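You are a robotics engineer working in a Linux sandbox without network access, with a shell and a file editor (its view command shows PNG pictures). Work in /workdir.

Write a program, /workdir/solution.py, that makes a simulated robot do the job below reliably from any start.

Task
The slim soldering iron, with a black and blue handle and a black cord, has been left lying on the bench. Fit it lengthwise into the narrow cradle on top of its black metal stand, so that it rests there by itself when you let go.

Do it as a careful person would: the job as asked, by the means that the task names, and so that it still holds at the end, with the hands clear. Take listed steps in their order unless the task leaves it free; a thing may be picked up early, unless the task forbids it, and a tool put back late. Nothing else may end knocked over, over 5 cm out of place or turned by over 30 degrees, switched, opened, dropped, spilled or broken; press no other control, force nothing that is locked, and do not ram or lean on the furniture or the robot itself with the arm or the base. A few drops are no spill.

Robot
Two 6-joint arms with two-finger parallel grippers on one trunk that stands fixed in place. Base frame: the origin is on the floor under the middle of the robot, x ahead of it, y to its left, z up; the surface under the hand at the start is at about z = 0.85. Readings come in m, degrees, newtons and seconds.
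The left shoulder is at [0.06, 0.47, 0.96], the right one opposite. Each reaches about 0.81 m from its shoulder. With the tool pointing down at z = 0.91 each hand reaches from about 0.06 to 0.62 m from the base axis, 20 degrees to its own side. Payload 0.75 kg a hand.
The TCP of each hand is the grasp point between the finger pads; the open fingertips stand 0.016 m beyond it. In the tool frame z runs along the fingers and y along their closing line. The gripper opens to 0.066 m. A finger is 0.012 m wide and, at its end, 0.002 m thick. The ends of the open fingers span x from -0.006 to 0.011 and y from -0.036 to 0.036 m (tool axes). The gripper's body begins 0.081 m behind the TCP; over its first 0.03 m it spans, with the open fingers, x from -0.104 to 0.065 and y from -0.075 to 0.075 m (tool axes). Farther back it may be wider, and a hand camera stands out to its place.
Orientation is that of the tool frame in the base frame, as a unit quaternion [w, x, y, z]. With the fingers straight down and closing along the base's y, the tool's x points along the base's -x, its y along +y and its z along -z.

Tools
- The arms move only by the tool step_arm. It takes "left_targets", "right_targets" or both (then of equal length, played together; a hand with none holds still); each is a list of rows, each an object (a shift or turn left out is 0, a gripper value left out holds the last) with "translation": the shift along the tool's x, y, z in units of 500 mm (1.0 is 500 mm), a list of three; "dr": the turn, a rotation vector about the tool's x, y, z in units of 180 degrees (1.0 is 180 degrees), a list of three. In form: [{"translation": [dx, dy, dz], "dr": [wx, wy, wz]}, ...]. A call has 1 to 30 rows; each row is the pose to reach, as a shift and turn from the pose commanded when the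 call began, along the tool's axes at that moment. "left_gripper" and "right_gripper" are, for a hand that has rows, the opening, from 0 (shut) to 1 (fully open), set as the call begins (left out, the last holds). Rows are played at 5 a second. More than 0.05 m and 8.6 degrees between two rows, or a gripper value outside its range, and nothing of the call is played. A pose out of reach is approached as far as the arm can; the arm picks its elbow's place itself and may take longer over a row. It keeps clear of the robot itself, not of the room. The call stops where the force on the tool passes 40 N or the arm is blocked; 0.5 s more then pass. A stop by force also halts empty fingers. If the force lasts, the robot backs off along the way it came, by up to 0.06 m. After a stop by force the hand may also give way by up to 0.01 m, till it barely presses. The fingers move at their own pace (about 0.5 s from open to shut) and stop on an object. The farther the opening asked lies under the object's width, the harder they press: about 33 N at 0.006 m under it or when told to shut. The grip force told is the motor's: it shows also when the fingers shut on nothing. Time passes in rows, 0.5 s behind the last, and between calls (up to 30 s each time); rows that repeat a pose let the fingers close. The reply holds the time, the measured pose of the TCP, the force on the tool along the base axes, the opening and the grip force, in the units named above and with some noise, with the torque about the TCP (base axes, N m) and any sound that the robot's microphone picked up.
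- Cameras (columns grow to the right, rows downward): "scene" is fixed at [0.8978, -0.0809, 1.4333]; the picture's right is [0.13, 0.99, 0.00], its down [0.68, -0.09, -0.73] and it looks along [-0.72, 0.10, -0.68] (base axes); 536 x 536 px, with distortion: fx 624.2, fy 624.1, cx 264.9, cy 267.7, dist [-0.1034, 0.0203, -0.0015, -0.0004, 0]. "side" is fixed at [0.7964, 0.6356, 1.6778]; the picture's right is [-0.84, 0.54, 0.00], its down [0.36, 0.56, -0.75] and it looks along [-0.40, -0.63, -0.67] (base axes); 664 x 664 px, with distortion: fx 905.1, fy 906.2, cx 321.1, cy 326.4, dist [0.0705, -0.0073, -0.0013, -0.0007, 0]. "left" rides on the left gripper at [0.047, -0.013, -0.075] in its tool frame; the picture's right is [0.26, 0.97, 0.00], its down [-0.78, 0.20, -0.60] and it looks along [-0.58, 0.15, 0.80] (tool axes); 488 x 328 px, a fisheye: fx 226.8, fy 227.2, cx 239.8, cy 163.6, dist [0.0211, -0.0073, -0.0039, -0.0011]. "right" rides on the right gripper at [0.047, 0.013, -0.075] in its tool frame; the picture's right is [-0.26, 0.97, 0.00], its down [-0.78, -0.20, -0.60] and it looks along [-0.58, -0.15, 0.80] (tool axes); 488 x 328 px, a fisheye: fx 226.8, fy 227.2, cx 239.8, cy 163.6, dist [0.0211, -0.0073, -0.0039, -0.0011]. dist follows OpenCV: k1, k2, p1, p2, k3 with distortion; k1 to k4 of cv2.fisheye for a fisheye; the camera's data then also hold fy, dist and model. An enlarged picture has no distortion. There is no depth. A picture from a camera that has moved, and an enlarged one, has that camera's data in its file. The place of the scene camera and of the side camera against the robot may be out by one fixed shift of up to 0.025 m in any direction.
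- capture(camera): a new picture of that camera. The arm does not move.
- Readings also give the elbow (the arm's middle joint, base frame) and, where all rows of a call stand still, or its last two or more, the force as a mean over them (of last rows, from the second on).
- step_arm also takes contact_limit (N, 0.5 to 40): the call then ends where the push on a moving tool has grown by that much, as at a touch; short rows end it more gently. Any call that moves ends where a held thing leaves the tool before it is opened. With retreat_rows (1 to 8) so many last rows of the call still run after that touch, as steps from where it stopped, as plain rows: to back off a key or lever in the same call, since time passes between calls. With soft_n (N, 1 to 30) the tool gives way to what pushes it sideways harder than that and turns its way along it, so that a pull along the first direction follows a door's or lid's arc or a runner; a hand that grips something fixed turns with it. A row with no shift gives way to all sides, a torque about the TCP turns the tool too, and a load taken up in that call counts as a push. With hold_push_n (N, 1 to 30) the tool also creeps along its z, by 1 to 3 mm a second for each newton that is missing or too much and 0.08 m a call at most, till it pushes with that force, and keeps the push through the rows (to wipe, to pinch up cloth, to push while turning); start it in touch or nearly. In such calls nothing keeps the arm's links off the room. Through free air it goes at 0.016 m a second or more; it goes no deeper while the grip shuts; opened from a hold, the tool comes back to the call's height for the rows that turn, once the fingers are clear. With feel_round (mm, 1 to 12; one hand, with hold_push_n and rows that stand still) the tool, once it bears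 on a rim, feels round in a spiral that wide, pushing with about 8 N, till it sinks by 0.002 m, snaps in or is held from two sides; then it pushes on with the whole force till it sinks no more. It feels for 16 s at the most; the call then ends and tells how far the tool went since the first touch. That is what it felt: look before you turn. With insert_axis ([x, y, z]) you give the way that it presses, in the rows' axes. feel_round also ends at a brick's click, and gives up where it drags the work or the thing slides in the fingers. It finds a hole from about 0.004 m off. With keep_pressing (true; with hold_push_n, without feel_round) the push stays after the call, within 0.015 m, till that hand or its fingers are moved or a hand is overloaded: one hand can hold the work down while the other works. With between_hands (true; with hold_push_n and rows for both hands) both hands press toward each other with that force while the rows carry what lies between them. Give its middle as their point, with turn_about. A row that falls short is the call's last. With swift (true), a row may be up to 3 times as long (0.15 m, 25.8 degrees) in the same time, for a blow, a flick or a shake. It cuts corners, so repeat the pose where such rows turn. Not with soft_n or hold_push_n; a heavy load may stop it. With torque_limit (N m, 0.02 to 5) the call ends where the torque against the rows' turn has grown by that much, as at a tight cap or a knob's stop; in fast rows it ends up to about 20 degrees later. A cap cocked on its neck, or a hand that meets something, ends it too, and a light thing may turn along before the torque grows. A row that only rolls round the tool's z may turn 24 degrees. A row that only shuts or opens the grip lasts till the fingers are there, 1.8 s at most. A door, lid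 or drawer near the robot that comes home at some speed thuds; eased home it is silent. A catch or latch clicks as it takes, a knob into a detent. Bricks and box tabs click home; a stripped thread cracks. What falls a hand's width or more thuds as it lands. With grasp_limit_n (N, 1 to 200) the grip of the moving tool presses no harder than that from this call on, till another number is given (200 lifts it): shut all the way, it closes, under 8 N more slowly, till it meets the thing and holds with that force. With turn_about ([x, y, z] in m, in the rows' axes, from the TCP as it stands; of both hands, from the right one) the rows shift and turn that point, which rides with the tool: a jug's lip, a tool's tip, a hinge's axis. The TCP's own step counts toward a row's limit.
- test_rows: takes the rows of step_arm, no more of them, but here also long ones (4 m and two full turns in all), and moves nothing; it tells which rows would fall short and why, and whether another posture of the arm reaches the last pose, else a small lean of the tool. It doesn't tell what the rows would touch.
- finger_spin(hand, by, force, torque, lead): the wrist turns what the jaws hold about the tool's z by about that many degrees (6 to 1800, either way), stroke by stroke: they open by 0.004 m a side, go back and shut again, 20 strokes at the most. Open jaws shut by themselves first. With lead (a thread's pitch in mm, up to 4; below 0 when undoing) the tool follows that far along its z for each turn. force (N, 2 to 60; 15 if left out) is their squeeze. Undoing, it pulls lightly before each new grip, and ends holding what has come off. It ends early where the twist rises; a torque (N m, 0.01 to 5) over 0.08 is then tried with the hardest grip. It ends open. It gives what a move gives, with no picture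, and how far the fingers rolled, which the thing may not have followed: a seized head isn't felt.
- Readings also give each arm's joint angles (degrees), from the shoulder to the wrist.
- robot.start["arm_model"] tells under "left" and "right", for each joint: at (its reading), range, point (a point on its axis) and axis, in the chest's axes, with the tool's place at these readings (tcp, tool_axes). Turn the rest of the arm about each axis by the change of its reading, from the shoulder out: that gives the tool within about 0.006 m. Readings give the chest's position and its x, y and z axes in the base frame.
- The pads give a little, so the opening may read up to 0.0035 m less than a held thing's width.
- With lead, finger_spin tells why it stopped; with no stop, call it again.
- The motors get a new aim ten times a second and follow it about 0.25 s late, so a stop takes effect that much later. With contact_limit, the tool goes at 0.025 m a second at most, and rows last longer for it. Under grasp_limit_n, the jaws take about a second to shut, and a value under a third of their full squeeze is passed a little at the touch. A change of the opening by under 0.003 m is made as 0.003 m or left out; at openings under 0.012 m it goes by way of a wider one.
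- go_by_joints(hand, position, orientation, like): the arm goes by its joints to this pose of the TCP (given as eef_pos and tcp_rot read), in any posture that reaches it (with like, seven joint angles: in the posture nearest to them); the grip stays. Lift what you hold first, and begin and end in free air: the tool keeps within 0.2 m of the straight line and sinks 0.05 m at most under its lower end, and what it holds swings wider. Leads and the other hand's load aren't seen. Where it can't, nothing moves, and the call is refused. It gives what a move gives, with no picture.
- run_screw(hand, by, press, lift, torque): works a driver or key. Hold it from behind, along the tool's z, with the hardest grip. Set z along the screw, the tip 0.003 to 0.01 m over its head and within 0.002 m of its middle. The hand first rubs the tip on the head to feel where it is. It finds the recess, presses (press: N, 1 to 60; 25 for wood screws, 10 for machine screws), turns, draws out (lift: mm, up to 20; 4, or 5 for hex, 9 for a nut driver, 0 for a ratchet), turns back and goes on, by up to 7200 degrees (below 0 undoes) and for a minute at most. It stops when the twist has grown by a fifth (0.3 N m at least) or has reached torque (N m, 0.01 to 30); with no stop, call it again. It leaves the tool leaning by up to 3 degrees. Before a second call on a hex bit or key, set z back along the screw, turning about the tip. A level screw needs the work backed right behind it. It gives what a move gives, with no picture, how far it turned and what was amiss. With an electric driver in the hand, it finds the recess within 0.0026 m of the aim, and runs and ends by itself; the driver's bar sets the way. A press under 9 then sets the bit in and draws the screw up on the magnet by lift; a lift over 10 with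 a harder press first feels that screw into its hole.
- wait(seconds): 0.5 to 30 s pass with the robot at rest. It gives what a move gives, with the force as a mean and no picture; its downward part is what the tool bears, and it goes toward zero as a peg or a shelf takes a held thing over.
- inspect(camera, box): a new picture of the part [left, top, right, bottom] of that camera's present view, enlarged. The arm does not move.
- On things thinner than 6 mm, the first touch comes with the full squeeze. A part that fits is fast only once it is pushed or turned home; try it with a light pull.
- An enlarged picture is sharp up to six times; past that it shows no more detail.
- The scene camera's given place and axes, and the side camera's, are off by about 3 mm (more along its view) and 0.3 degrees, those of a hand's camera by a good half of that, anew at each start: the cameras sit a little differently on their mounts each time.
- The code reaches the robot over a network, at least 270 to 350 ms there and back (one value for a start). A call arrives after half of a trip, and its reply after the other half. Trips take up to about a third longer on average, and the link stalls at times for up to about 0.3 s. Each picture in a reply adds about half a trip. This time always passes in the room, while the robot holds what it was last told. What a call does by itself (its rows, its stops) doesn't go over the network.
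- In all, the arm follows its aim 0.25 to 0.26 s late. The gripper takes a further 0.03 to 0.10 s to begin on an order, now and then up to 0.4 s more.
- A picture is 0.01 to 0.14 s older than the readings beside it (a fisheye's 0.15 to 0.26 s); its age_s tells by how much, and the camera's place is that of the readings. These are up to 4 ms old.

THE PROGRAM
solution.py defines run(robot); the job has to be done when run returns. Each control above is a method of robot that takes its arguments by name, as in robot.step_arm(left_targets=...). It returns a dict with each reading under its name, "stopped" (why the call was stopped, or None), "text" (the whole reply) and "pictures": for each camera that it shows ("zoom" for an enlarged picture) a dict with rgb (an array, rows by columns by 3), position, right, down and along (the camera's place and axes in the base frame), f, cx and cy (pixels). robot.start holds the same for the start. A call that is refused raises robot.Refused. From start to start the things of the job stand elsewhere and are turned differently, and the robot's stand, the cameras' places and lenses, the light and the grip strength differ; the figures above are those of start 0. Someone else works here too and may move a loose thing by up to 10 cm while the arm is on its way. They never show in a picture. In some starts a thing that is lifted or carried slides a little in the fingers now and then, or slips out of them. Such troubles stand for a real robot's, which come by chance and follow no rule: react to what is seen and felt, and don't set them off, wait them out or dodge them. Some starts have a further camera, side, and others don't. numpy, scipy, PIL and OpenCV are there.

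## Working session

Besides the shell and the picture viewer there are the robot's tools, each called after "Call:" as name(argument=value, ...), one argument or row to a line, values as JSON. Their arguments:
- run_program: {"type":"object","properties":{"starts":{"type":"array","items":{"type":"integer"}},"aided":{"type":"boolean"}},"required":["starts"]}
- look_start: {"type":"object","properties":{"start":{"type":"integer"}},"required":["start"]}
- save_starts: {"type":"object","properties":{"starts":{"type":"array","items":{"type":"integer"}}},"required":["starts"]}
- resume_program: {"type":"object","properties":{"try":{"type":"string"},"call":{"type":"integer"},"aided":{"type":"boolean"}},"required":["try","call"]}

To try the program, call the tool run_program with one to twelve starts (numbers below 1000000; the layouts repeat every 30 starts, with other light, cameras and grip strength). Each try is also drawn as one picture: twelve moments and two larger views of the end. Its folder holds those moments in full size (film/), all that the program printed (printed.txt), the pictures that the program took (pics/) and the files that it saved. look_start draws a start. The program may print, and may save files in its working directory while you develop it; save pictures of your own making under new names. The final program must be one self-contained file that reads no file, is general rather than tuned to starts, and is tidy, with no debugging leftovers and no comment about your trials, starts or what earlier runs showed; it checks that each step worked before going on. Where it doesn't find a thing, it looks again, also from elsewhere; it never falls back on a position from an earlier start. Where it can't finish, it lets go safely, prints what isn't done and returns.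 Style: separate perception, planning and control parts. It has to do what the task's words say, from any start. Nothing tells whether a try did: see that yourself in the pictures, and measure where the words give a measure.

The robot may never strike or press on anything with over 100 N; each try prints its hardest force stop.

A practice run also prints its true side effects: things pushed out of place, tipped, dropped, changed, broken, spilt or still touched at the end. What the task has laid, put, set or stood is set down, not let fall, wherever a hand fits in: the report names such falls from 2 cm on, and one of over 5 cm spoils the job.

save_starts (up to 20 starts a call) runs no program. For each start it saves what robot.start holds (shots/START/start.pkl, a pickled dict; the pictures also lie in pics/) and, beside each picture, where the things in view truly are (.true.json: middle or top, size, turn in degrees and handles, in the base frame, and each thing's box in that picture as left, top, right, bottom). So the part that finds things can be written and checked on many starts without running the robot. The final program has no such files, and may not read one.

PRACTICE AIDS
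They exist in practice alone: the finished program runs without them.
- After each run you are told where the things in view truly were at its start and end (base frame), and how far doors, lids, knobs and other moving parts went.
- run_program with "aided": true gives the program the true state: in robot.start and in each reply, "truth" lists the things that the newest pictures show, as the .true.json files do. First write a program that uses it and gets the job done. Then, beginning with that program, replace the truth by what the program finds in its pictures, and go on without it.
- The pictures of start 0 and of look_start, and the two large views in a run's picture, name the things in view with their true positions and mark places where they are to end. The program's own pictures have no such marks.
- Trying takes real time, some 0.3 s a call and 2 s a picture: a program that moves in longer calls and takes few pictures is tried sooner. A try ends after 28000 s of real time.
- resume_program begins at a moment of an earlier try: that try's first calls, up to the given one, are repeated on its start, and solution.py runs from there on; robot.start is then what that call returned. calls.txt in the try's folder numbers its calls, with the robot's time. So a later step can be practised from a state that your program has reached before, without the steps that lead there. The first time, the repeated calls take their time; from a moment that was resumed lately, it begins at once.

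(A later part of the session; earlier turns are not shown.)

View /workdir/view/pics.png

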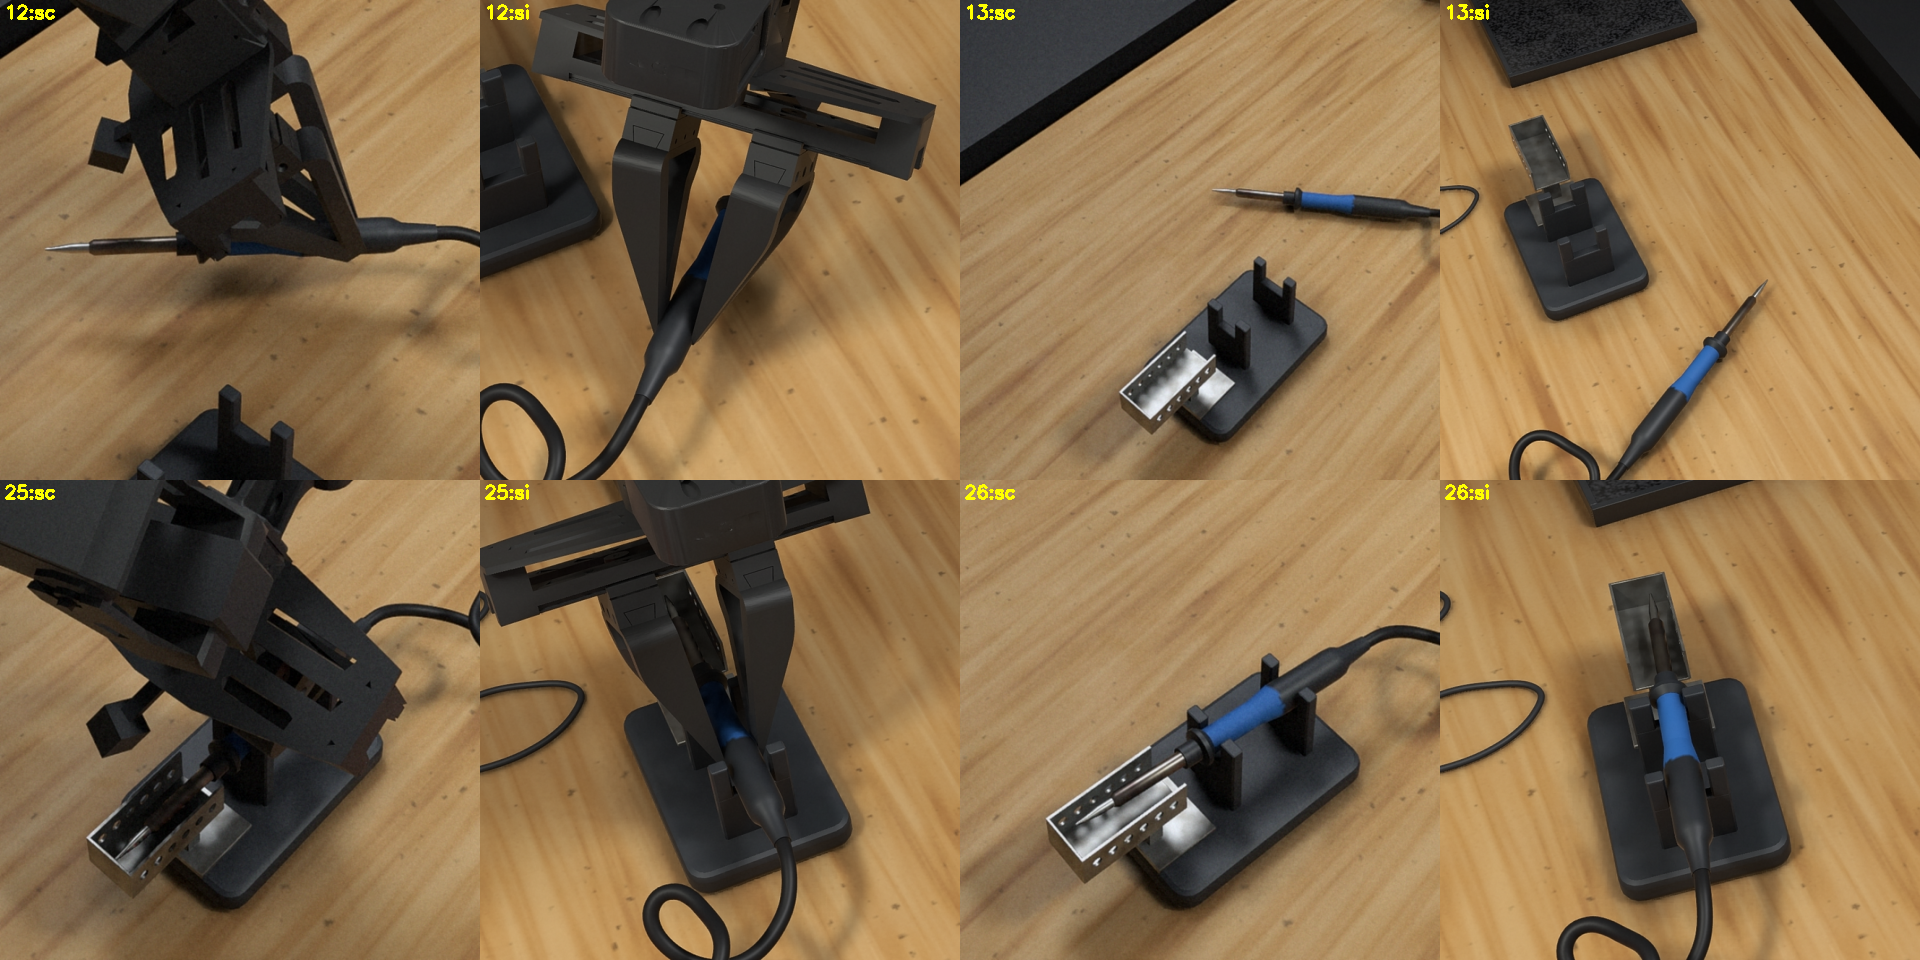

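```bash
cd /workdir && wc -l src/*.py && cat src/a_head.py && cat src/c_planning.py
```

```text
  220 src/a_head.py
  569 src/b_perception.py
  249 src/c_planning.py
  377 src/d_control.py
   75 src/z_dev.py
 1490 total
"""Lay the soldering iron in the cradle of its stand.

Perception fits 3-D outlines of the iron and the stand to all cameras at once, which also
tells how far each camera and each hand truly is from its reading.  Planning picks the hand
and its lean.  Control picks the iron up, guides it into the forks by sight and checks the result.
Lengths are in metres and angles in radians unless a name says otherwise.
"""
import collections
import contextlib
import itertools

import cv2
import numpy as np
from scipy.spatial import ConvexHull
from scipy.spatial.transform import Rotation

MM = 0.001
DEG = np.pi / 180
UP = np.array([0.0, 0.0, 1.0])
BENCH_Z = 0.85
FINGERS_DOWN = np.diag([-1.0, 1.0, -1.0])
HANDS = ("right", "left")
FIXED_CAMERAS = ("scene", "side")


# ======================================================================================
# Geometry and the shapes of the things
# ======================================================================================

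def unit(v):
    return v / np.maximum(np.linalg.norm(v, axis=-1, keepdims=True), 1e-12)


def turn(vector):
    return Rotation.from_rotvec(vector).as_matrix()


def turn_of(matrix):
    return Rotation.from_matrix(matrix).as_rotvec()


def pose(rotation, position):
    result = np.eye(4)
    result[:3, :3], result[:3, 3] = rotation, position
    return result


def flat_pose(x, y, z, yaw):
    return pose(turn(UP * yaw), [x, y, z])


def apply(frame, points):
    return np.asarray(points, float) @ frame[:3, :3].T + frame[:3, 3]


def nudged(frame, step):
    """The frame shifted by step[:3] and turned about its own origin by step[3:] (base axes)."""
    return pose(turn(step[3:]) @ frame[:3, :3], frame[:3, 3] + step[:3])


def step_between(start, end):
    return np.r_[end[:3, 3] - start[:3, 3], turn_of(end[:3, :3] @ start[:3, :3].T)]


def shifted(frame, shift):
    return pose(frame[:3, :3], frame[:3, 3] + shift)


def heading(frame):
    return np.arctan2(frame[1, 0], frame[0, 0])


def wrap(angle):
    return (angle + np.pi) % (2 * np.pi) - np.pi


BENCH, DARK, BLUE, STEEL, ROBOT = range(5)


class Solid:
    """A convex piece of one material, given by its corners in millimetres."""

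    def __init__(self, corners, material):
        self.corners = np.array(corners, float) * MM
        self.planes = np.unique(ConvexHull(self.corners).equations.round(7), axis=0)
        self.material = material

    def hit(self, eye, rays):
        """Distance along each ray to the solid (inf for a miss) and the normal there."""
        rate = rays @ self.planes[:, :3].T
        reach = -(self.planes[:, :3] @ eye + self.planes[:, 3]) / np.where(rate == 0, 1e-12, rate)
        entries = np.where(rate < 0, reach, -np.inf)
        enter, leave = entries.max(1), np.where(rate < 0, np.inf, reach).min(1)
        return np.where((enter < leave) & (enter > 0), enter, np.inf), self.planes[entries.argmax(1), :3]

    def clearance(self, points):
        return (points @ self.planes[:, :3].T + self.planes[:, 3]).max(-1)


def box(xs, ys, zs):
    return list(itertools.product(xs, ys, zs))


def along_lines(lines, spacing):
    """Evenly spaced points and their tangents on polylines given in millimetres."""
    points, tangents = [], []
    for line in lines:
        line = np.array(line, float)
        for a, b in zip(line[:-1], line[1:]):
            count = max(1, int(np.linalg.norm(b - a) / spacing))
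            points.append(a + np.outer((np.arange(count) + 0.5) / count, b - a))
            tangents.append(np.tile(unit(b - a), (count, 1)))
    return np.vstack(points) * MM, np.vstack(tangents)


class Stand:
    """Origin on the bench midway between the two forks, x toward the steel tip guard."""
    FORK_X = 22 * MM
    FORK_TOP = 52.6 * MM
    AXIS_HEIGHT = 43.3 * MM         # of an iron that lies in both notches
    MIDDLE = np.array([30, 0, 20]) * MM
    RADIUS = 0.085

    def __init__(self):
        foot, shoulder, top = self._rim(0, 0.8), self._rim(0, 10.3), self._rim(1.5, 11.8)
        self.solids = [Solid(foot + shoulder + top, DARK)]
        lines = [foot + foot[:1], shoulder + shoulder[:1], top + top[:1]]
        for x, notch, floor in ((22, 7.0, 37.8), (-22, 8.8, 36.0)):
            xs = (x - 2.9, x + 2.9)
            self.solids.append(Solid(box(xs, (-15.7, 15.7), (11.8, floor)), DARK))
            self.solids += [Solid(box(xs, (s * notch, s * 15.7), (floor - 1, 52.6)), DARK) for s in (-1, 1)]
            face = [(-15.7, 11.8), (-15.7, 52.6), (-notch, 52.6), (-notch, floor),
                    (notch, floor), (notch, 52.6), (15.7, 52.6), (15.7, 11.8)]
            lines += [[(side, y, z) for y, z in face + face[:1]] for side in xs]
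            lines += [[(side, y, z) for side in xs] for y, z in face]
        guard_x, guard_z = (48.3, 101.9), (34.7, 51.0)
        self.solids += [Solid(corners, STEEL) for corners in (
            box(guard_x, (-12.5, 12.5), (34.7, 35.7)), box((100.9, 101.9), (-12.5, 12.5), guard_z),
            box(guard_x, (-12.5, -11.5), guard_z), box(guard_x, (11.5, 12.5), guard_z),
            box((36.3, 68.5), (-18, 18), (11.8, 13.2)), box((56, 65), (-5, 5), (13.2, 34.7)))]
        plan = [(48.3, -12.5), (101.9, -12.5), (101.9, 12.5), (48.3, 12.5)]
        lines += [[(x, y, 51.0) for x, y in plan], [(x, y, 34.7) for x, y in plan + plan[:1]]]
        lines += [[(x, y, z) for z in guard_z] for x, y in plan]
        lines.append([(68.5, -18, 13.2), (36.3, -18, 13.2), (36.3, 18, 13.2), (68.5, 18, 13.2)])
        self.points, self.tangents = along_lines(lines, 1.8)

    @staticmethod
    def _rim(inset, z):
        centres = ((60, 26.6), (-32.2, 26.6), (-32.2, -26.6), (60, -26.6))
        return [(x + (8.9 - inset) * np.cos(a), y + (8.9 - inset) * np.sin(a), z)
                for quarter, (x, y) in enumerate(centres) for a in (90 * quarter + np.arange(0, 91, 30)) * DEG]

    def edges(self, eye):
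        return self.points, self.tangents


class Iron:
    """A body of revolution: origin on the axis where the cradle's middle belongs, x toward the tip."""
    TAIL, TIP = -65 * MM, 97 * MM
    LYING_HEIGHT = 8.5 * MM
    MIDDLE = np.array([16, 0, 0]) * MM
    RADIUS = 0.09
    PIECES = ((DARK, ((-65, 3.5), (-51, 4.9))),
              (DARK, ((-51, 4.9), (-47, 7.2), (-41, 7.4), (-8.5, 7.1))),
              (BLUE, ((-8.5, 7.1), (2, 5.8))),
              (BLUE, ((2, 5.8), (29.3, 5.6))),
              (DARK, ((29.3, 5.6), (32, 8.5), (34.3, 8.5), (35, 7))),
              (DARK, ((35, 4.8), (43.3, 4.8))),
              (STEEL, ((43.3, 3.1), (77.5, 3.1), (79, 2))),
              (STEEL, ((79, 1.9), (86, 1.9), (97, 0.5))))
    RINGS = ((-8.5, 7.1), (29.3, 5.6), (32, 8.5), (34.3, 8.5), (43.3, 4.8), (43.3, 3.1), (79, 2))

    def __init__(self):
        around = np.arange(20) * 18 * DEG
        self.solids = [Solid([(x, r * np.cos(a), r * np.sin(a)) for x, r in profile for a in around], material)
                       for material, profile in self.PIECES]
        self.profile, self.slopes = along_lines([profile for _, profile in self.PIECES], 1.2)
        rings = []
        for x, r in self.RINGS:
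            rings.append([(x, r * np.cos(a), r * np.sin(a)) for a in np.linspace(0, 2 * np.pi, int(4 * r) + 2)])
        self.ring_points, self.ring_tangents = along_lines(rings, 2.0)

    def edges(self, eye):
        """The rings, and the two lines where sight from the eye grazes the body."""
        x, r = self.profile.T
        graze = (r + self.slopes[:, 1] / self.slopes[:, 0] * (eye[0] - x)) / np.hypot(eye[1], eye[2])
        seen = np.abs(graze) < 0.95
        points, tangents = [self.ring_points], [self.ring_tangents]
        for side in (-1, 1):
            angle = np.arctan2(eye[2], eye[1]) + side * np.arccos(graze[seen])
            outward = np.c_[np.cos(angle), np.sin(angle)]
            points.append(np.c_[x[seen], r[seen, None] * outward])
            tangents.append(np.c_[self.slopes[seen, 0], self.slopes[seen, 1:] * outward])
        return np.vstack(points), np.vstack(tangents)


FINGERTIP = 16 * MM                 # beyond the TCP
HAND_BOXES = (((-22, 22), (-75, 75), (-81, -115)), ((-104, -22), (-24, 24), (-100, -145)),
              ((38, 65), (-24, 24), (-77, -105)), ((-40, 40), (-40, 40), (-115, -230)))


def gripper_solids(opening):
    """A rough hull of the hand in its tool frame; the four pieces of the fingers come first."""
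    half = opening / MM / 2
    pieces = (box((-6.5, 7), (0, 2.5), (16.5,)) + box((-22, 22), (3, 22), (-46,)) + box((-15, 15), (3, 22), (-81,)),
              box((-22, 23), (9, 31), (-41, -62)) + box((-18, 18), (9, 31), (-81,)))
    solids = [Solid([(x, side * (half + y), z) for x, y, z in piece], ROBOT) for piece in pieces for side in (-1, 1)]
    return solids + [Solid(box(*sides), ROBOT) for sides in HAND_BOXES]


SHAPES = {"stand": Stand(), "iron": Iron()}
IRON_AXIS = np.outer(np.linspace(Iron.TAIL, Iron.TIP, 15), [1, 0, 0])
STAND_BLOCKS = np.array([[[-41, -36, 0], [69, 36, 12]], [[-25, -16, 0], [-19, 16, 53]],
                         [[19, -16, 0], [25, 16, 53]], [[48, -13, 0], [102, 13, 51]]]) * MM


def gap_to_stand(points, stand):
    """Distance from points to the blocks that enclose the stand's base, its forks and its guard."""
    local = (points - stand[:3, 3]) @ stand[:3, :3]
    return np.sqrt(np.min([((local - np.clip(local, low, high)) ** 2).sum(-1) for low, high in STAND_BLOCKS], 0))


# ======================================================================================
# Planning
# ======================================================================================

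class Kinematics:
    """Reach and wrist roll of an arm with a shoulder, an elbow and a ball wrist."""

    def __init__(self, start, hand):
        model = start["arm_model"][hand]
        points, axes = np.array(model["point"]), np.array(model["axis"])
        self.movable = axes.any(1)
        self.joints = list(itertools.compress(zip(np.array(model["at"]) * DEG, points, unit(axes)), self.movable))
        self.tool_at_rest = pose(Rotation.from_matrix(np.transpose(model["tool_axes"])).as_matrix(), model["tcp"])
        shoulder, elbow, wrist = points[1], points[3], points[5]
        self.shoulder = np.array(start["chest position"]) + shoulder @ np.array(start["chest axes"])
        self.upper, self.fore = np.linalg.norm(elbow - shoulder), np.linalg.norm(wrist - elbow)
        self.tool = np.linalg.norm(model["tcp"] - wrist)

    def posture(self, tools):
        """For tool frames: the elbow's bend (0 when stretched or out of reach) and the roll of the last joint."""
        line = tools[..., :3, 3] - self.tool * tools[..., :3, 2] - self.shoulder
        cosine = ((line ** 2).sum(-1) - self.upper ** 2 - self.fore ** 2) / (2 * self.upper * self.fore)
        bend = np.arccos(np.clip(cosine, -1, 1))
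        slope = np.arcsin(unit(line)[..., 2]) - np.arctan2(self.upper * np.sin(bend), self.fore + self.upper * np.cos(bend))
        forearm = unit(line * [1, 1, 0]) * np.cos(slope)[..., None] + UP * np.sin(slope)[..., None]
        hinge = np.cross(forearm, tools[..., :3, 2])
        return bend, np.arctan2((hinge * tools[..., :3, 0]).sum(-1), (hinge * tools[..., :3, 1]).sum(-1))

    def forward(self, angles):
        """The tool's frame at these joint angles, and its shift and turn for a turn of each joint."""
        chain, axes, points = np.eye(4), [], []
        for angle, (rest, point, axis) in zip(angles, self.joints):
            axes.append(chain[:3, :3] @ axis)
            points.append(apply(chain, point))
            spin = turn(axis * (angle - rest))
            chain = chain @ pose(spin, point - spin @ point)
        tool = chain @ self.tool_at_rest
        return tool, np.c_[np.cross(axes, tool[:3, 3] - points), axes].T

    def solve(self, angles, step, free):
        """Angles that move the tool by step with the free joints alone, and the part of step that is left."""
        weights = np.repeat([1 / MM, 0.5 / DEG], 3)
        goal = nudged(self.forward(angles)[0], step)
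        for _ in range(4):
            tool, jacobian = self.forward(angles)
            rows = jacobian * weights[:, None] * free
            angles = angles + np.linalg.solve(rows.T @ rows + 10 * np.eye(6), rows.T @ (step_between(tool, goal) * weights))
        return angles, step_between(self.forward(angles)[0], goal)

    def bearing(self, point):
        return np.arctan2(point[1] - self.shoulder[1], point[0] - self.shoulder[0])


FACINGS = np.array([1, -1])                     # hand camera toward the tip, toward the cord
PITCHES = np.arange(-40, 41, 4) * DEG           # positive: the fingers slant toward the cord
ROLLS = np.arange(-35, 36, 5) * DEG             # about the iron's axis
WRIST_LIMIT = 165 * DEG
NEAR_OPENING = 28 * MM                          # of the fingers while they stand beside the iron
HAND_POINTS = np.vstack([box(*(np.linspace(*side, 2 + np.ptp(side) // 20) for side in (xs, ys)), zs[:1])
                         for xs, ys, zs in HAND_BOXES[:3]]) * MM
FINGER_POINTS = np.array([(x * (6 + 0.27 * back), y * out, 16 - back) for back in (0, 7, 14, 21, 30, 42, 60)
                          for x in (-1, 0, 1) for y in (-1, 1) for out in (7, 16.5 + 0.31 * back)]) * MM


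def shortfall(value, enough, scale):
    return (np.maximum(enough - value, 0) / scale) ** 2


def cradle_station(pitch):
    """Where on the iron's axis to pinch so that fingers of that slant fit between the forks."""
    return -1.5 * MM - 10.4 * MM * np.tan(pitch)


def grasp_frames(facing, pitch, roll, station, depth):
    """Tool frames in the iron's frame, with the fingertips depth beyond its axis; the arguments broadcast."""
    facing, pitch, roll, station, depth = np.broadcast_arrays(facing, pitch, roll, station, depth)
    angles = np.stack([roll, np.pi + pitch, np.where(facing > 0, np.pi, 0.0)], -1)
    frames = np.tile(np.eye(4), (*pitch.shape, 1, 1))
    frames[..., :3, :3] = Rotation.from_euler("XYZ", angles.reshape(-1, 3)).as_matrix().reshape(*pitch.shape, 3, 3)
    frames[..., :3, 3] = frames[..., :3, 2] * (depth - FINGERTIP)[..., None]
    frames[..., 0, 3] += station
    return frames


def bench_depth(pitch, roll):
    """How far beyond the axis of a lying iron the shut fingertips get before one meets the bench."""
    room = Iron.LYING_HEIGHT - 8 * MM * np.abs(np.sin(roll)) - 5 * MM * np.abs(np.sin(pitch)) * np.cos(roll)
    return room / (np.cos(pitch) * np.cos(roll))


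def all_grasps(stations):
    """Grasps by facing, pitch and roll; stations holds the place on the axis for each pitch."""
    pitches = PITCHES[:, None]
    return grasp_frames(FACINGS[:, None, None], pitches, ROLLS, stations[:, None], bench_depth(pitches, ROLLS))


def axis_frame(iron, like=UP):
    """The iron's frame, rolled about its axis so that z comes closest to a given direction."""
    x = iron[:3, 0]
    y = unit(np.cross(like, x))
    return pose(np.column_stack([x, y, np.cross(x, y)]), iron[:3, 3])


def cradle_frame(stand, height=0.0):
    return shifted(stand, UP * (Stand.AXIS_HEIGHT + height))


def cord_safe_turn(start, end):
    """The turn between two headings of the iron that never swings its cord toward the robot."""
    return wrap(heading(end) + np.pi) - wrap(heading(start) + np.pi)


class Site:
    """The iron at one place, and how awkward each of some grasps (last index: roll) is there."""

    def __init__(self, iron, stand, grasps):
        self.iron, self.tools = iron, axis_frame(iron) @ grasps
        self.raised = iron[2, 3] > BENCH_Z + 25 * MM
        body, fingers = (points @ np.swapaxes(self.tools[..., :3, :3], -1, -2) + self.tools[..., None, :3, 3]
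                         for points in (HAND_POINTS, FINGER_POINTS))
        body_room = np.minimum(gap_to_stand(body, stand), body[..., 2] - BENCH_Z - 15 * MM).min(-1)
        finger_room = gap_to_stand(fingers, stand).min(-1)
        cost = shortfall(body_room, 22 * MM, 12 * MM) + shortfall(finger_room, 9 * MM, 4.5 * MM)
        cost += (ROLLS / ((30 if self.raised else 16) * DEG)) ** 2
        self.cost = np.where((body_room > 5 * MM) & (finger_room > 1.5 * MM), cost, np.inf)

    def postures(self, arm):
        """The cost of each grasp for that arm, and the roll of its last joint."""
        tools = self.tools.copy()
        tools[..., :3, 3] += UP * (25 if self.raised else 12) * MM - arm.error[:3]
        bend, wrist = arm.kinematics.posture(tools)
        usable = (bend > (25 if self.raised else 17) * DEG) & (np.abs(wrist) < WRIST_LIMIT)
        return np.where(usable, self.cost + shortfall(bend, 46 * DEG, 17 * DEG), np.inf), wrist


def wrist_allows(arm, start, end, start_wrist, end_wrist):
    """Whether the last joint stays in its range while the iron goes from one frame to the other."""
    swing = arm.kinematics.bearing(end[:3, 3]) - arm.kinematics.bearing(start[:3, 3])
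    return np.abs(start_wrist + cord_safe_turn(start, end) - swing - end_wrist) < np.pi


class Move:
    """One hand takes the iron with a grasp and puts it at goal, or into the cradle if goal is None."""

    def __init__(self, arm, start, end):
        costs, wrists, rolls = [], [], []
        for site in (start, end):
            cost, wrist = site.postures(arm)
            rolls.append(cost.argmin(-1))
            costs.append(cost.min(-1))
            wrists.append(np.take_along_axis(wrist, rolls[-1][..., None], -1)[..., 0])
        cost = sum(costs) + (PITCHES / (45 * DEG)) ** 2 + (FACINGS[:, None] < 0) * (1.0 if end.raised else 0.2)
        cost[~wrist_allows(arm, start.iron, end.iron, *wrists)] = np.inf
        best = np.unravel_index(cost.argmin(), cost.shape)
        self.arm, self.cost, self.goal = arm, cost[best], None if end.raised else end.iron
        self.grasp = np.linalg.inv(axis_frame(start.iron)) @ start.tools[best][rolls[0][best]]
        self.kind = (arm.hand, self.goal is None)


def parking_spots(stand, is_bare):
    """Frames for the iron on bare bench near the stand, from where its cord runs off clear of the stand."""
    footprint = np.vstack([IRON_AXIS + [0, y, 0] for y in (-0.02, 0, 0.02)])
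    cord_run = np.outer(np.linspace(0, 0.2, 11), [1, 0, 0])
    for dx, dy, yaw in itertools.product(np.arange(-0.09, 0.10, 0.03), np.arange(-0.03, 0.19, 0.035),
                                         np.arange(135, 316, 22.5) * DEG):
        spot = flat_pose(stand[0, 3] + dx, stand[1, 3] + dy, BENCH_Z + Iron.LYING_HEIGHT, yaw)
        points, cord = apply(spot, footprint), apply(spot, [Iron.TAIL - 0.03, 0, 0]) + cord_run
        if (cord[0, 0] > stand[0, 3] - 0.05 and is_bare(points).mean() > 0.97
                and gap_to_stand(np.vstack([points, cord]), stand).min() > 20 * MM):
            yield spot


def plan_move(arms, iron, stand, is_bare, attempts):
    """The next move: straight into the cradle, or first to a spot from where that goes better.

    attempts counts the moves of each kind made so far; what has not done the job gets dearer.
    """
    crowded = gap_to_stand(apply(iron, IRON_AXIS), stand).min() < 30 * MM
    cradle_grasps = [all_grasps(cradle_station(PITCHES) + shift * MM) for shift in ((0, -4, 4) if crowded else (0,))]
    seats = [Site(cradle_frame(stand), stand, grasps) for grasps in cradle_grasps]
    moves = [Move(arm, Site(iron, stand, grasps), seat) for grasps, seat in zip(cradle_grasps, seats) for arm in arms]
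    options = [(move.cost + attempts[move.kind], move) for move in moves]
    if min(cost for cost, _ in options) > 1.6:
        carry_grasps = [all_grasps(np.full(len(PITCHES), x * MM)) for x in ((-22, -40, -4, 14) if crowded else (-22,))]
        starts = [Site(iron, stand, grasps) for grasps in carry_grasps]
        for spot in parking_spots(stand, is_bare):
            parked = Site(spot, stand, cradle_grasps[0])
            after = min(Move(arm, parked, seats[0]).cost for arm in arms)
            after += 0.7 + np.linalg.norm(spot[:3, 3] - iron[:3, 3]) / 0.4 + abs(cord_safe_turn(iron, spot)) / 10
            if after < min(cost for cost, _ in options):
                for start, grasps in zip(starts, carry_grasps):
                    end = Site(spot, stand, grasps)
                    moves = [Move(arm, start, end) for arm in arms]
                    options += [(0.6 * move.cost + after + attempts[move.kind], move) for move in moves]
    cost, move = min(options, key=lambda option: option[0])
    return move if np.isfinite(cost) else None


def plan_release(arm, goals, stand):
    """The best of the goals for the held iron and the tool frame that puts it there, or None if none will do."""
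    iron, wrist_now = arm.frame @ arm.held, arm.kinematics.posture(arm.reading)[1]
    grasp = np.linalg.inv(axis_frame(arm.held, -UP))
    grasps = np.array([pose(turn([roll, 0, 0]), [0, 0, 0]) @ grasp for roll in ROLLS])
    best = (np.inf, None)
    for goal, extra in goals:
        site = Site(goal, stand, grasps)
        cost, wrist = site.postures(arm)
        cost = np.where(wrist_allows(arm, iron, goal, wrist_now, wrist), cost + extra, np.inf)
        if cost.min() < best[0]:
            best = (cost.min(), (goal, site.tools[cost.argmin()]))
    return best[1]


def cradle_goals(stand):
    """The seat, and at some cost places a little along it that may leave the fingers more room."""
    return [(shifted(cradle_frame(stand), stand[:3, 0] * along * MM), (along / 2.5) ** 2) for along in range(-2, 3)]


def plan_path(arm, end, stand):
    """Tool frames from where the hand is to end, high enough for hand and iron to clear bench and stand.

    Lean and roll change evenly, and the last joint stays inside its range.
    """
    start, down = arm.frame, np.diag([1.0, -1.0, -1.0])
    leans, spins = [], []
    for frame in (start, end):
        lean = Rotation.align_vectors([frame[:3, 2]], [-UP])[0]
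        leans.append(lean.as_rotvec())
        spins.append(heading(lean.inv().as_matrix() @ frame[:3, :3]))
    wrists = [arm.kinematics.posture(frame)[1] for frame in (start, end)]
    rough = wrists[1] - wrists[0] + wrap(arm.kinematics.bearing(end[:3, 3]) - arm.kinematics.bearing(start[:3, 3]))
    spin = rough + wrap(spins[1] - spins[0] - rough)
    points = np.vstack([HAND_POINTS, FINGER_POINTS] + ([] if arm.held is None else [apply(arm.held, IRON_AXIS)]))
    count = 1 + int(max(np.linalg.norm(end[:3, 3] - start[:3, 3]) / 0.01,
                        (abs(spin) + np.linalg.norm(leans[1] - leans[0])) / (3 * DEG)))
    shares = np.linspace(0, 1, count + 1)
    frames = [pose(turn(leans[0] + share * (leans[1] - leans[0])) @ turn(UP * (spins[0] + share * spin)) @ down,
                   start[:3, 3] + share * (end[:3, 3] - start[:3, 3])) for share in shares]
    rises = np.zeros(len(frames))
    for k, frame in enumerate(frames):
        placed = apply(frame, points)
        rises[k] = max(0.0, BENCH_Z + 38 * MM - placed[:, 2].min())
        while stand is not None and gap_to_stand(placed + UP * rises[k], stand).min() < 28 * MM:
            rises[k] += 2 * MM
    steps = np.abs(np.subtract.outer(np.arange(len(frames)), np.arange(len(frames))))
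    rises = (rises - 6 * MM * steps).max(1)
    return [shifted(frame, UP * rise) for frame, rise in zip(frames, rises)] + [end]
```

```bash
cd /workdir && cat src/d_control.py
```

```text
# ======================================================================================
# Control
# ======================================================================================

class Setback(Exception):
    """A step did not work; the job goes on from a fresh look."""


class Arm:
    """One arm: its readings, how far they are out, and moves in the frames that perception uses."""
    FULL_OPENING = 0.066
    DEAD_BAND = np.array([0.26, 0.4, 0.8, 0.27, 0.45, 0.33]) * DEG
    SHOULDER = np.arange(6) == 1
    BAND_PER_REACH = 3.4 * DEG      # the shoulder's dead band grows with its load

    def __init__(self, robot, hand, state):
        self.robot, self.hand, self.state = robot, hand, state
        self.kinematics = Kinematics(robot.start, hand)
        self.lead = np.zeros(6)         # of each joint's command over its angle
        self.error = np.zeros(6)
        self.corrected_at = None        # the reading at which the error was last measured
        self.borrowed = False
        self.held = None                # the iron's frame in the tool frame

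    @property
    def reading(self):
        w, x, y, z = self.state[self.hand + "_tcp_rot"]
        return pose(Rotation.from_quat([x, y, z, w]).as_matrix(), self.state[self.hand + "_eef_pos"])

    @property
    def frame(self):
        return nudged(self.reading, self.error)

    @property
    def angles(self):
        return np.array(self.state[self.hand + "_joint angles"])[self.kinematics.movable] * DEG

    @property
    def opening(self):
        return self.state[self.hand + "_gripper_width"]

    def doubt(self):
        """Deviations of shift and turn of frame; they grow with the way since the last correction."""
        if self.corrected_at is None:
            return (8 * MM if self.borrowed else 15 * MM), 3.5 * DEG
        step = step_between(self.corrected_at, self.reading)
        way = min(1.0, np.linalg.norm(step[:3]) / 0.25 + np.linalg.norm(step[3:]) / (60 * DEG))
        return (2 + 5 * way) * MM, (1 + 2 * way) * DEG

    def correct(self, frame):
        self.error, self.corrected_at = step_between(self.reading, frame), self.reading

    def borrow_error(self, other):
        """Until this hand has been measured, take the shift found for the other: it is mostly the cameras'."""
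        if self.corrected_at is None:
            self.error[:3], self.borrowed = other.error[:3], True

    def follow(self, frames, stride=0.02, opening=None):
        """Send the tool through frames.

        Friction leaves each joint a dead band, so its command runs ahead by half of that in the
        direction in which it is to turn.  The shoulder's band is wide: it is left at rest, with its
        command in the middle of the band, where the other joints can make the move.
        """
        angles, aim = self.angles, self.reading
        commands = [self.kinematics.forward(angles + self.lead)[0]]
        for frame in frames:
            step = step_between(aim, nudged(frame, -self.error))
            end, rest = self.kinematics.solve(angles, step, ~self.SHOULDER)
            spared = len(frames) == 1 and np.linalg.norm(rest[:3]) < 0.3 * MM and np.linalg.norm(rest[3:]) < 0.7 * DEG
            if not spared:
                end, rest = self.kinematics.solve(angles, step, 1)
            reach = np.linalg.norm((aim[:3, 3] - self.kinematics.shoulder)[:2])
            half_band = (self.DEAD_BAND + self.SHOULDER * self.BAND_PER_REACH * reach) / 2
            self.lead = np.where(np.abs(end - angles) > 0.06 * DEG, np.sign(end - angles) * half_band, self.lead)
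            self.lead[self.SHOULDER & spared] = 0
            count = max(1, int(np.ceil(max(np.linalg.norm(step[:3]) / stride, np.linalg.norm(step[3:]) / (6 * DEG)))))
            shares = [0] * 2 * (len(commands) == 1) + list(range(1, count))
            shares += [count - 0.45, count - 0.12, count] if frame is frames[-1] else [count]
            commands += [self.kinematics.forward(angles + (end - angles) * share / count + self.lead)[0] for share in shares]
            angles, aim = end, nudged(aim, step - rest)
        self.play(commands, opening)
        miss = step_between(self.frame, frames[-1])
        if np.linalg.norm(miss[:3]) > 0.035 or np.linalg.norm(miss[3:]) > 8 * DEG:
            raise Setback(f"the {self.hand} hand fell short")

    def play(self, commands, opening=None):
        """Play commanded frames, of which the first is the present one."""
        rows = [commands[0]]
        for start, end in zip(commands[:-1], commands[1:]):
            step = step_between(start, end)
            count = 1 + int(max(np.linalg.norm(step[:3]) / 0.04, np.linalg.norm(step[3:]) / (8 * DEG)))
            rows += [nudged(start, step * (k + 1) / count) for k in range(count)]
        arguments = {} if opening is None else {self.hand + "_gripper": min(1.0, opening / self.FULL_OPENING)}
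        for first in range(0, len(rows) - 1, 30):
            part = [np.linalg.inv(rows[first]) @ row for row in rows[first + 1:first + 31]]
            arguments[self.hand + "_targets"] = [{"translation": (row[:3, 3] / 0.5).tolist(),
                                                  "dr": (turn_of(row[:3, :3]) / np.pi).tolist()} for row in part]
            try:
                self.state.update(self.robot.step_arm(**arguments))
            except self.robot.Refused as refusal:
                raise Setback(f"a move was refused ({refusal})") from refusal
            if self.state["stopped"]:
                self.lead = np.zeros(6)
                raise Setback(f"the {self.hand} hand was stopped ({self.state['stopped']})")

    def glide(self, frame, stride=0.006, opening=None):
        self.follow([frame], stride, opening)

    def settle(self, frame, tries=3):
        """Glide to a frame and correct what is left."""
        for _ in range(tries):
            step = step_between(self.frame, frame)
            if np.linalg.norm(step[:2]) < 1.0 * MM and abs(step[2]) < 3.5 * MM and np.linalg.norm(step[3:]) < 1.2 * DEG:
                break
            self.glide(frame)

    def lower(self, frame):
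        """Come down to a frame at which the hand or its load touches, and press lightly."""
        self.glide(shifted(frame, -2 * MM * UP), 0.004)
        if self.frame[2, 3] > frame[2, 3] + 1.5 * MM:
            self.glide(shifted(self.frame, (frame[2, 3] - self.frame[2, 3] - 1 * MM) * UP), 0.004)

    def rise(self, height):
        """Go straight up; a command that pressed on something first has to come back from beneath it."""
        goal = shifted(self.frame, height * UP)
        for _ in range(3):
            if self.frame[2, 3] < goal[2, 3] - 8 * MM:
                self.glide(goal, 0.007)

    def set_opening(self, opening):
        self.play([np.eye(4)] * 5, opening)

    def grips_iron(self):
        return 7.5 * MM < self.opening < 17.5 * MM


def seat_errors(iron, seat):
    """Where the iron's axis lies against its seat: along, and (sideways, up) at the front and the rear fork."""
    local = np.linalg.inv(seat) @ iron
    if local[0, 0] < 0.5:
        return np.inf, np.full((2, 2), np.inf)
    return local[0, 3], np.array([(local[:3, 3] + local[:3, 0] * (x - local[0, 3]) / local[0, 0])[1:]
                                  for x in (Stand.FORK_X, -Stand.FORK_X)])


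def is_seated(iron, stand, play):
    """Whether the iron lies in both notches, no more than play above their floors."""
    along, forks = seat_errors(iron, cradle_frame(stand))
    return abs(along) < 5.5 * MM and np.abs(forks[:, 0]).max() < 3.5 * MM and np.abs(forks[:, 1]).max() < play


class Job:
    ROUNDS = 10
    LOOKOUTS = ((0.44, 0.12, 20), (0.34, 0.14, 0), (0.44, 0.30, 20))    # ahead, to the hand's side, lean in degrees

    def __init__(self, robot):
        self.robot = robot
        state = dict(robot.start)
        self.arms = {hand: Arm(robot, hand, state) for hand in HANDS}
        self.eyes = Eyes(robot, self.arms)
        self.attempts = collections.Counter()
        self.pickup = None              # where the iron lay before it was last lifted

    @property
    def iron(self):
        return self.eyes.things["iron"]

    @property
    def stand(self):
        return self.eyes.things["stand"]

    def do(self):
        """Gives None when the iron rests in the cradle, else what is left undone."""
        for rounds_left in range(self.ROUNDS, -1, -1):
            for arm in self.arms.values():
                self.park(arm)
            missing = self.survey()
            if missing:
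                return f"the {missing} was not found, so the iron is not in the cradle"
            if is_seated(self.iron, self.stand, 3 * MM):
                return None
            move = self.plan() if rounds_left else None
            if move is None:
                break
            try:
                self.carry_out(move)
            except Setback as setback:
                print(f"Starting over: {setback}.")
                self.recover(move.arm)
        return "the iron could not be brought to rest in the cradle"

    def plan(self, busy=None):
        """The next move; a hand that is already at the iron is preferred."""
        extra = collections.Counter({(hand, final): 0.6 for hand in HANDS for final in (False, True)
                                     if busy is not None and hand != busy.hand})
        return plan_move(self.arms.values(), self.iron, self.stand, self.eyes.bare_bench(), self.attempts + extra)

    def survey(self):
        """Bring the places of stand and iron up to date; gives the name of one that cannot be found."""
        eyes, lost = self.eyes, False
        for name in ("stand", "iron"):
            if name in eyes.things and eyes.look(list(eyes.things)).cameras_showing(name):
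                continue
            if not (eyes.find_from_fixed_cameras(name) or self.search_with_hands(name)):
                return name
            lost = True
        if lost:
            eyes.align_cameras()
        return None

    def search_with_hands(self, name):
        for (ahead, aside, lean), arm in itertools.product(self.LOOKOUTS, self.arms.values()):
            place = [ahead, aside * np.sign(arm.kinematics.shoulder[1]), BENCH_Z + 0.17]
            with contextlib.suppress(Setback):
                self.travel(arm, pose(turn([0, -lean * DEG, 0]) @ FINGERS_DOWN, place), Arm.FULL_OPENING)
            found = self.eyes.find(name, self.eyes.view(arm.hand))
            self.park(arm)
            if found:
                return True
        return False

    def travel(self, arm, end, opening=None):
        path = plan_path(arm, end, self.eyes.things.get("stand"))
        arm.follow(path[:-2:2] + path[-2:], opening=opening)

    def park(self, arm):
        """Take the hand back beside its shoulder, out of the other hand's and the cameras' way."""
        shoulder = arm.kinematics.shoulder
        place = np.array([shoulder[0] + 0.22, shoulder[1] * 0.72, BENCH_Z + 0.2])
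        for _ in range(3):
            if np.linalg.norm(arm.frame[:3, 3] - place) > 0.05:
                with contextlib.suppress(Setback):
                    self.travel(arm, pose(turn(UP * arm.kinematics.bearing(place)) @ FINGERS_DOWN, place))

    def carry_out(self, move):
        """Go to the iron, and plan anew there, since the first look tells how far the hand truly reaches."""
        arm = move.arm
        self.attempts[move.kind] += 0.3
        self.travel(arm, self.grasp_tool(move, 75 * MM), Arm.FULL_OPENING)
        self.sight(arm, ["iron"])
        self.attempts[move.kind] -= 0.3
        move = self.plan(arm)
        if move is None or move.arm is not arm:
            return
        self.attempts[move.kind] += 0.6
        self.pick(move)
        if move.goal is None:
            self.seat(arm)
        else:
            self.set_down(arm, [move.goal])
        self.let_go(arm)

    def sight(self, arm, names):
        """Look at the things with the hand's camera and the fixed ones; the hand has to see the iron."""
        if arm.held is not None and not arm.grips_iron():
            raise Setback("the iron has left the fingers")
        fit = self.eyes.look(names, arm)
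        if arm.hand not in fit.cameras_showing("iron"):
            raise Setback(f"the {arm.hand} hand does not see the iron where it should be")
        return fit

    def grasp_tool(self, move, back=0.0):
        tool = axis_frame(self.iron) @ move.grasp
        return shifted(tool, -back * tool[:3, 2])

    def pick(self, move):
        """Close in on the iron by sight, pinch it and lift it."""
        arm = move.arm
        if np.linalg.norm(step_between(arm.frame, self.grasp_tool(move))[3:]) > 15 * DEG:
            self.travel(arm, self.grasp_tool(move, 75 * MM))
            self.sight(arm, ["iron"])
        arm.glide(self.grasp_tool(move, 42 * MM), 0.01, NEAR_OPENING)
        self.sight(arm, ["iron"])
        arm.settle(shifted(self.grasp_tool(move, 8 * MM), 14 * MM * UP))
        self.sight(arm, ["iron"])
        arm.settle(shifted(self.grasp_tool(move), 14 * MM * UP))
        arm.lower(self.grasp_tool(move))
        arm.set_opening(0.0)
        if not arm.grips_iron():
            raise Setback("the fingers did not close on the iron")
        self.pickup, arm.held = self.iron, np.linalg.inv(arm.frame) @ self.iron
        arm.rise(32 * MM)
        self.sight(arm, ["iron"])

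    def release_plan(self, arm, goals):
        plan = plan_release(arm, goals, self.stand)
        if plan is None:
            raise Setback("the iron cannot be put there as it is held")
        return plan

    def set_down(self, arm, spots):
        """Lay the held iron on the bench at the easiest of some spots."""
        goal, tool = self.release_plan(arm, [(spot, np.linalg.norm(spot[:3, 3] - self.iron[:3, 3]) / 0.2) for spot in spots])
        self.travel(arm, shifted(tool, 30 * MM * UP))
        self.sight(arm, ["iron"])
        goal, tool = self.release_plan(arm, [(goal, 0.0)])
        arm.settle(shifted(tool, 14 * MM * UP), 2)
        arm.lower(tool)

    def go_over_stand(self, arm):
        """Carry the iron over the cradle; if the stand is no longer there, find it again."""
        for _ in range(3):
            self.travel(arm, shifted(self.release_plan(arm, cradle_goals(self.stand))[1], 48 * MM * UP))
            if self.sight(arm, ["stand", "iron"]).cameras_showing("stand"):
                return
            if not self.eyes.find_from_fixed_cameras("stand"):
                arm.glide(shifted(arm.frame, (self.pickup - self.iron)[:3, 3] * [1, 1, 0]), 0.02)
                if not self.eyes.find_from_fixed_cameras("stand"):
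                    break
        raise Setback("the stand is not where it was")

    def seat(self, arm):
        """Line the iron up over the notches by sight and lower it till it lies in both."""
        self.go_over_stand(arm)
        goal, tool = self.release_plan(arm, cradle_goals(self.stand))
        arm.settle(shifted(tool, 27 * MM * UP))
        pushes = 0
        for _ in range(12):
            if not self.sight(arm, ["stand", "iron"]).cameras_showing("stand"):
                raise Setback("the stand is not where it was")
            goal = self.release_plan(arm, cradle_goals(self.stand))[0]
            tool = goal @ np.linalg.inv(axis_frame(self.iron)) @ arm.frame
            along, forks = seat_errors(self.iron, goal)
            height, aside = forks[:, 1].mean(), np.abs(forks[:, 0]).max()
            if is_seated(self.iron, self.stand, 2 * MM) and abs(along) < 3 * MM:
                return
            if height > 16 * MM:
                lined_up = aside < 1.5 * MM and abs(along) < 2.5 * MM and np.ptp(forks[:, 1]) < 2 * MM
                arm.glide(shifted(tool, (8 if lined_up else 25) * MM * UP), 0.004)
            elif pushes < 2 and aside < 3 * MM and abs(along) < 5 * MM:
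                arm.glide(shifted(tool, -1.5 * MM * UP), 0.003)
                pushes += 1
            else:
                arm.rise(27 * MM - height)
                pushes = 0
        raise Setback("the iron does not go into the notches")

    def let_go(self, arm):
        """Open the fingers a little, lift them straight out and back away."""
        if arm.held is not None and arm.grips_iron():
            self.eyes.things["iron"] = arm.frame @ arm.held
        arm.held = None
        arm.set_opening(NEAR_OPENING)
        arm.rise(30 * MM)
        arm.glide(shifted(arm.frame, -0.04 * arm.frame[:3, 2]), 0.012)

    def recover(self, arm):
        """After a setback: lay the iron down if it is still held, and free the hand."""
        if arm.held is not None and arm.grips_iron():
            try:
                self.put_back(arm)
            except Setback:
                with contextlib.suppress(Setback):
                    self.put_back_blind(arm)
        for _ in range(2):
            with contextlib.suppress(Setback):
                return self.let_go(arm)

    def put_back(self, arm):
        if gap_to_stand(apply(arm.frame @ arm.held, IRON_AXIS), self.stand).min() < 20 * MM:
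            arm.rise(30 * MM)
        self.eyes.refresh_overviews()
        self.set_down(arm, list(parking_spots(self.stand, self.eyes.bare_bench())) + [self.pickup])

    def put_back_blind(self, arm):
        """Return the iron to where it was taken from, by the readings alone."""
        tool = self.release_plan(arm, [(axis_frame(self.pickup), 0.0)])[1]
        self.travel(arm, shifted(tool, 30 * MM * UP))
        arm.lower(tool)


def run(robot):
    problem = Job(robot).do()
    print("The iron rests in its cradle." if problem is None else f"Not done: {problem}.")
```

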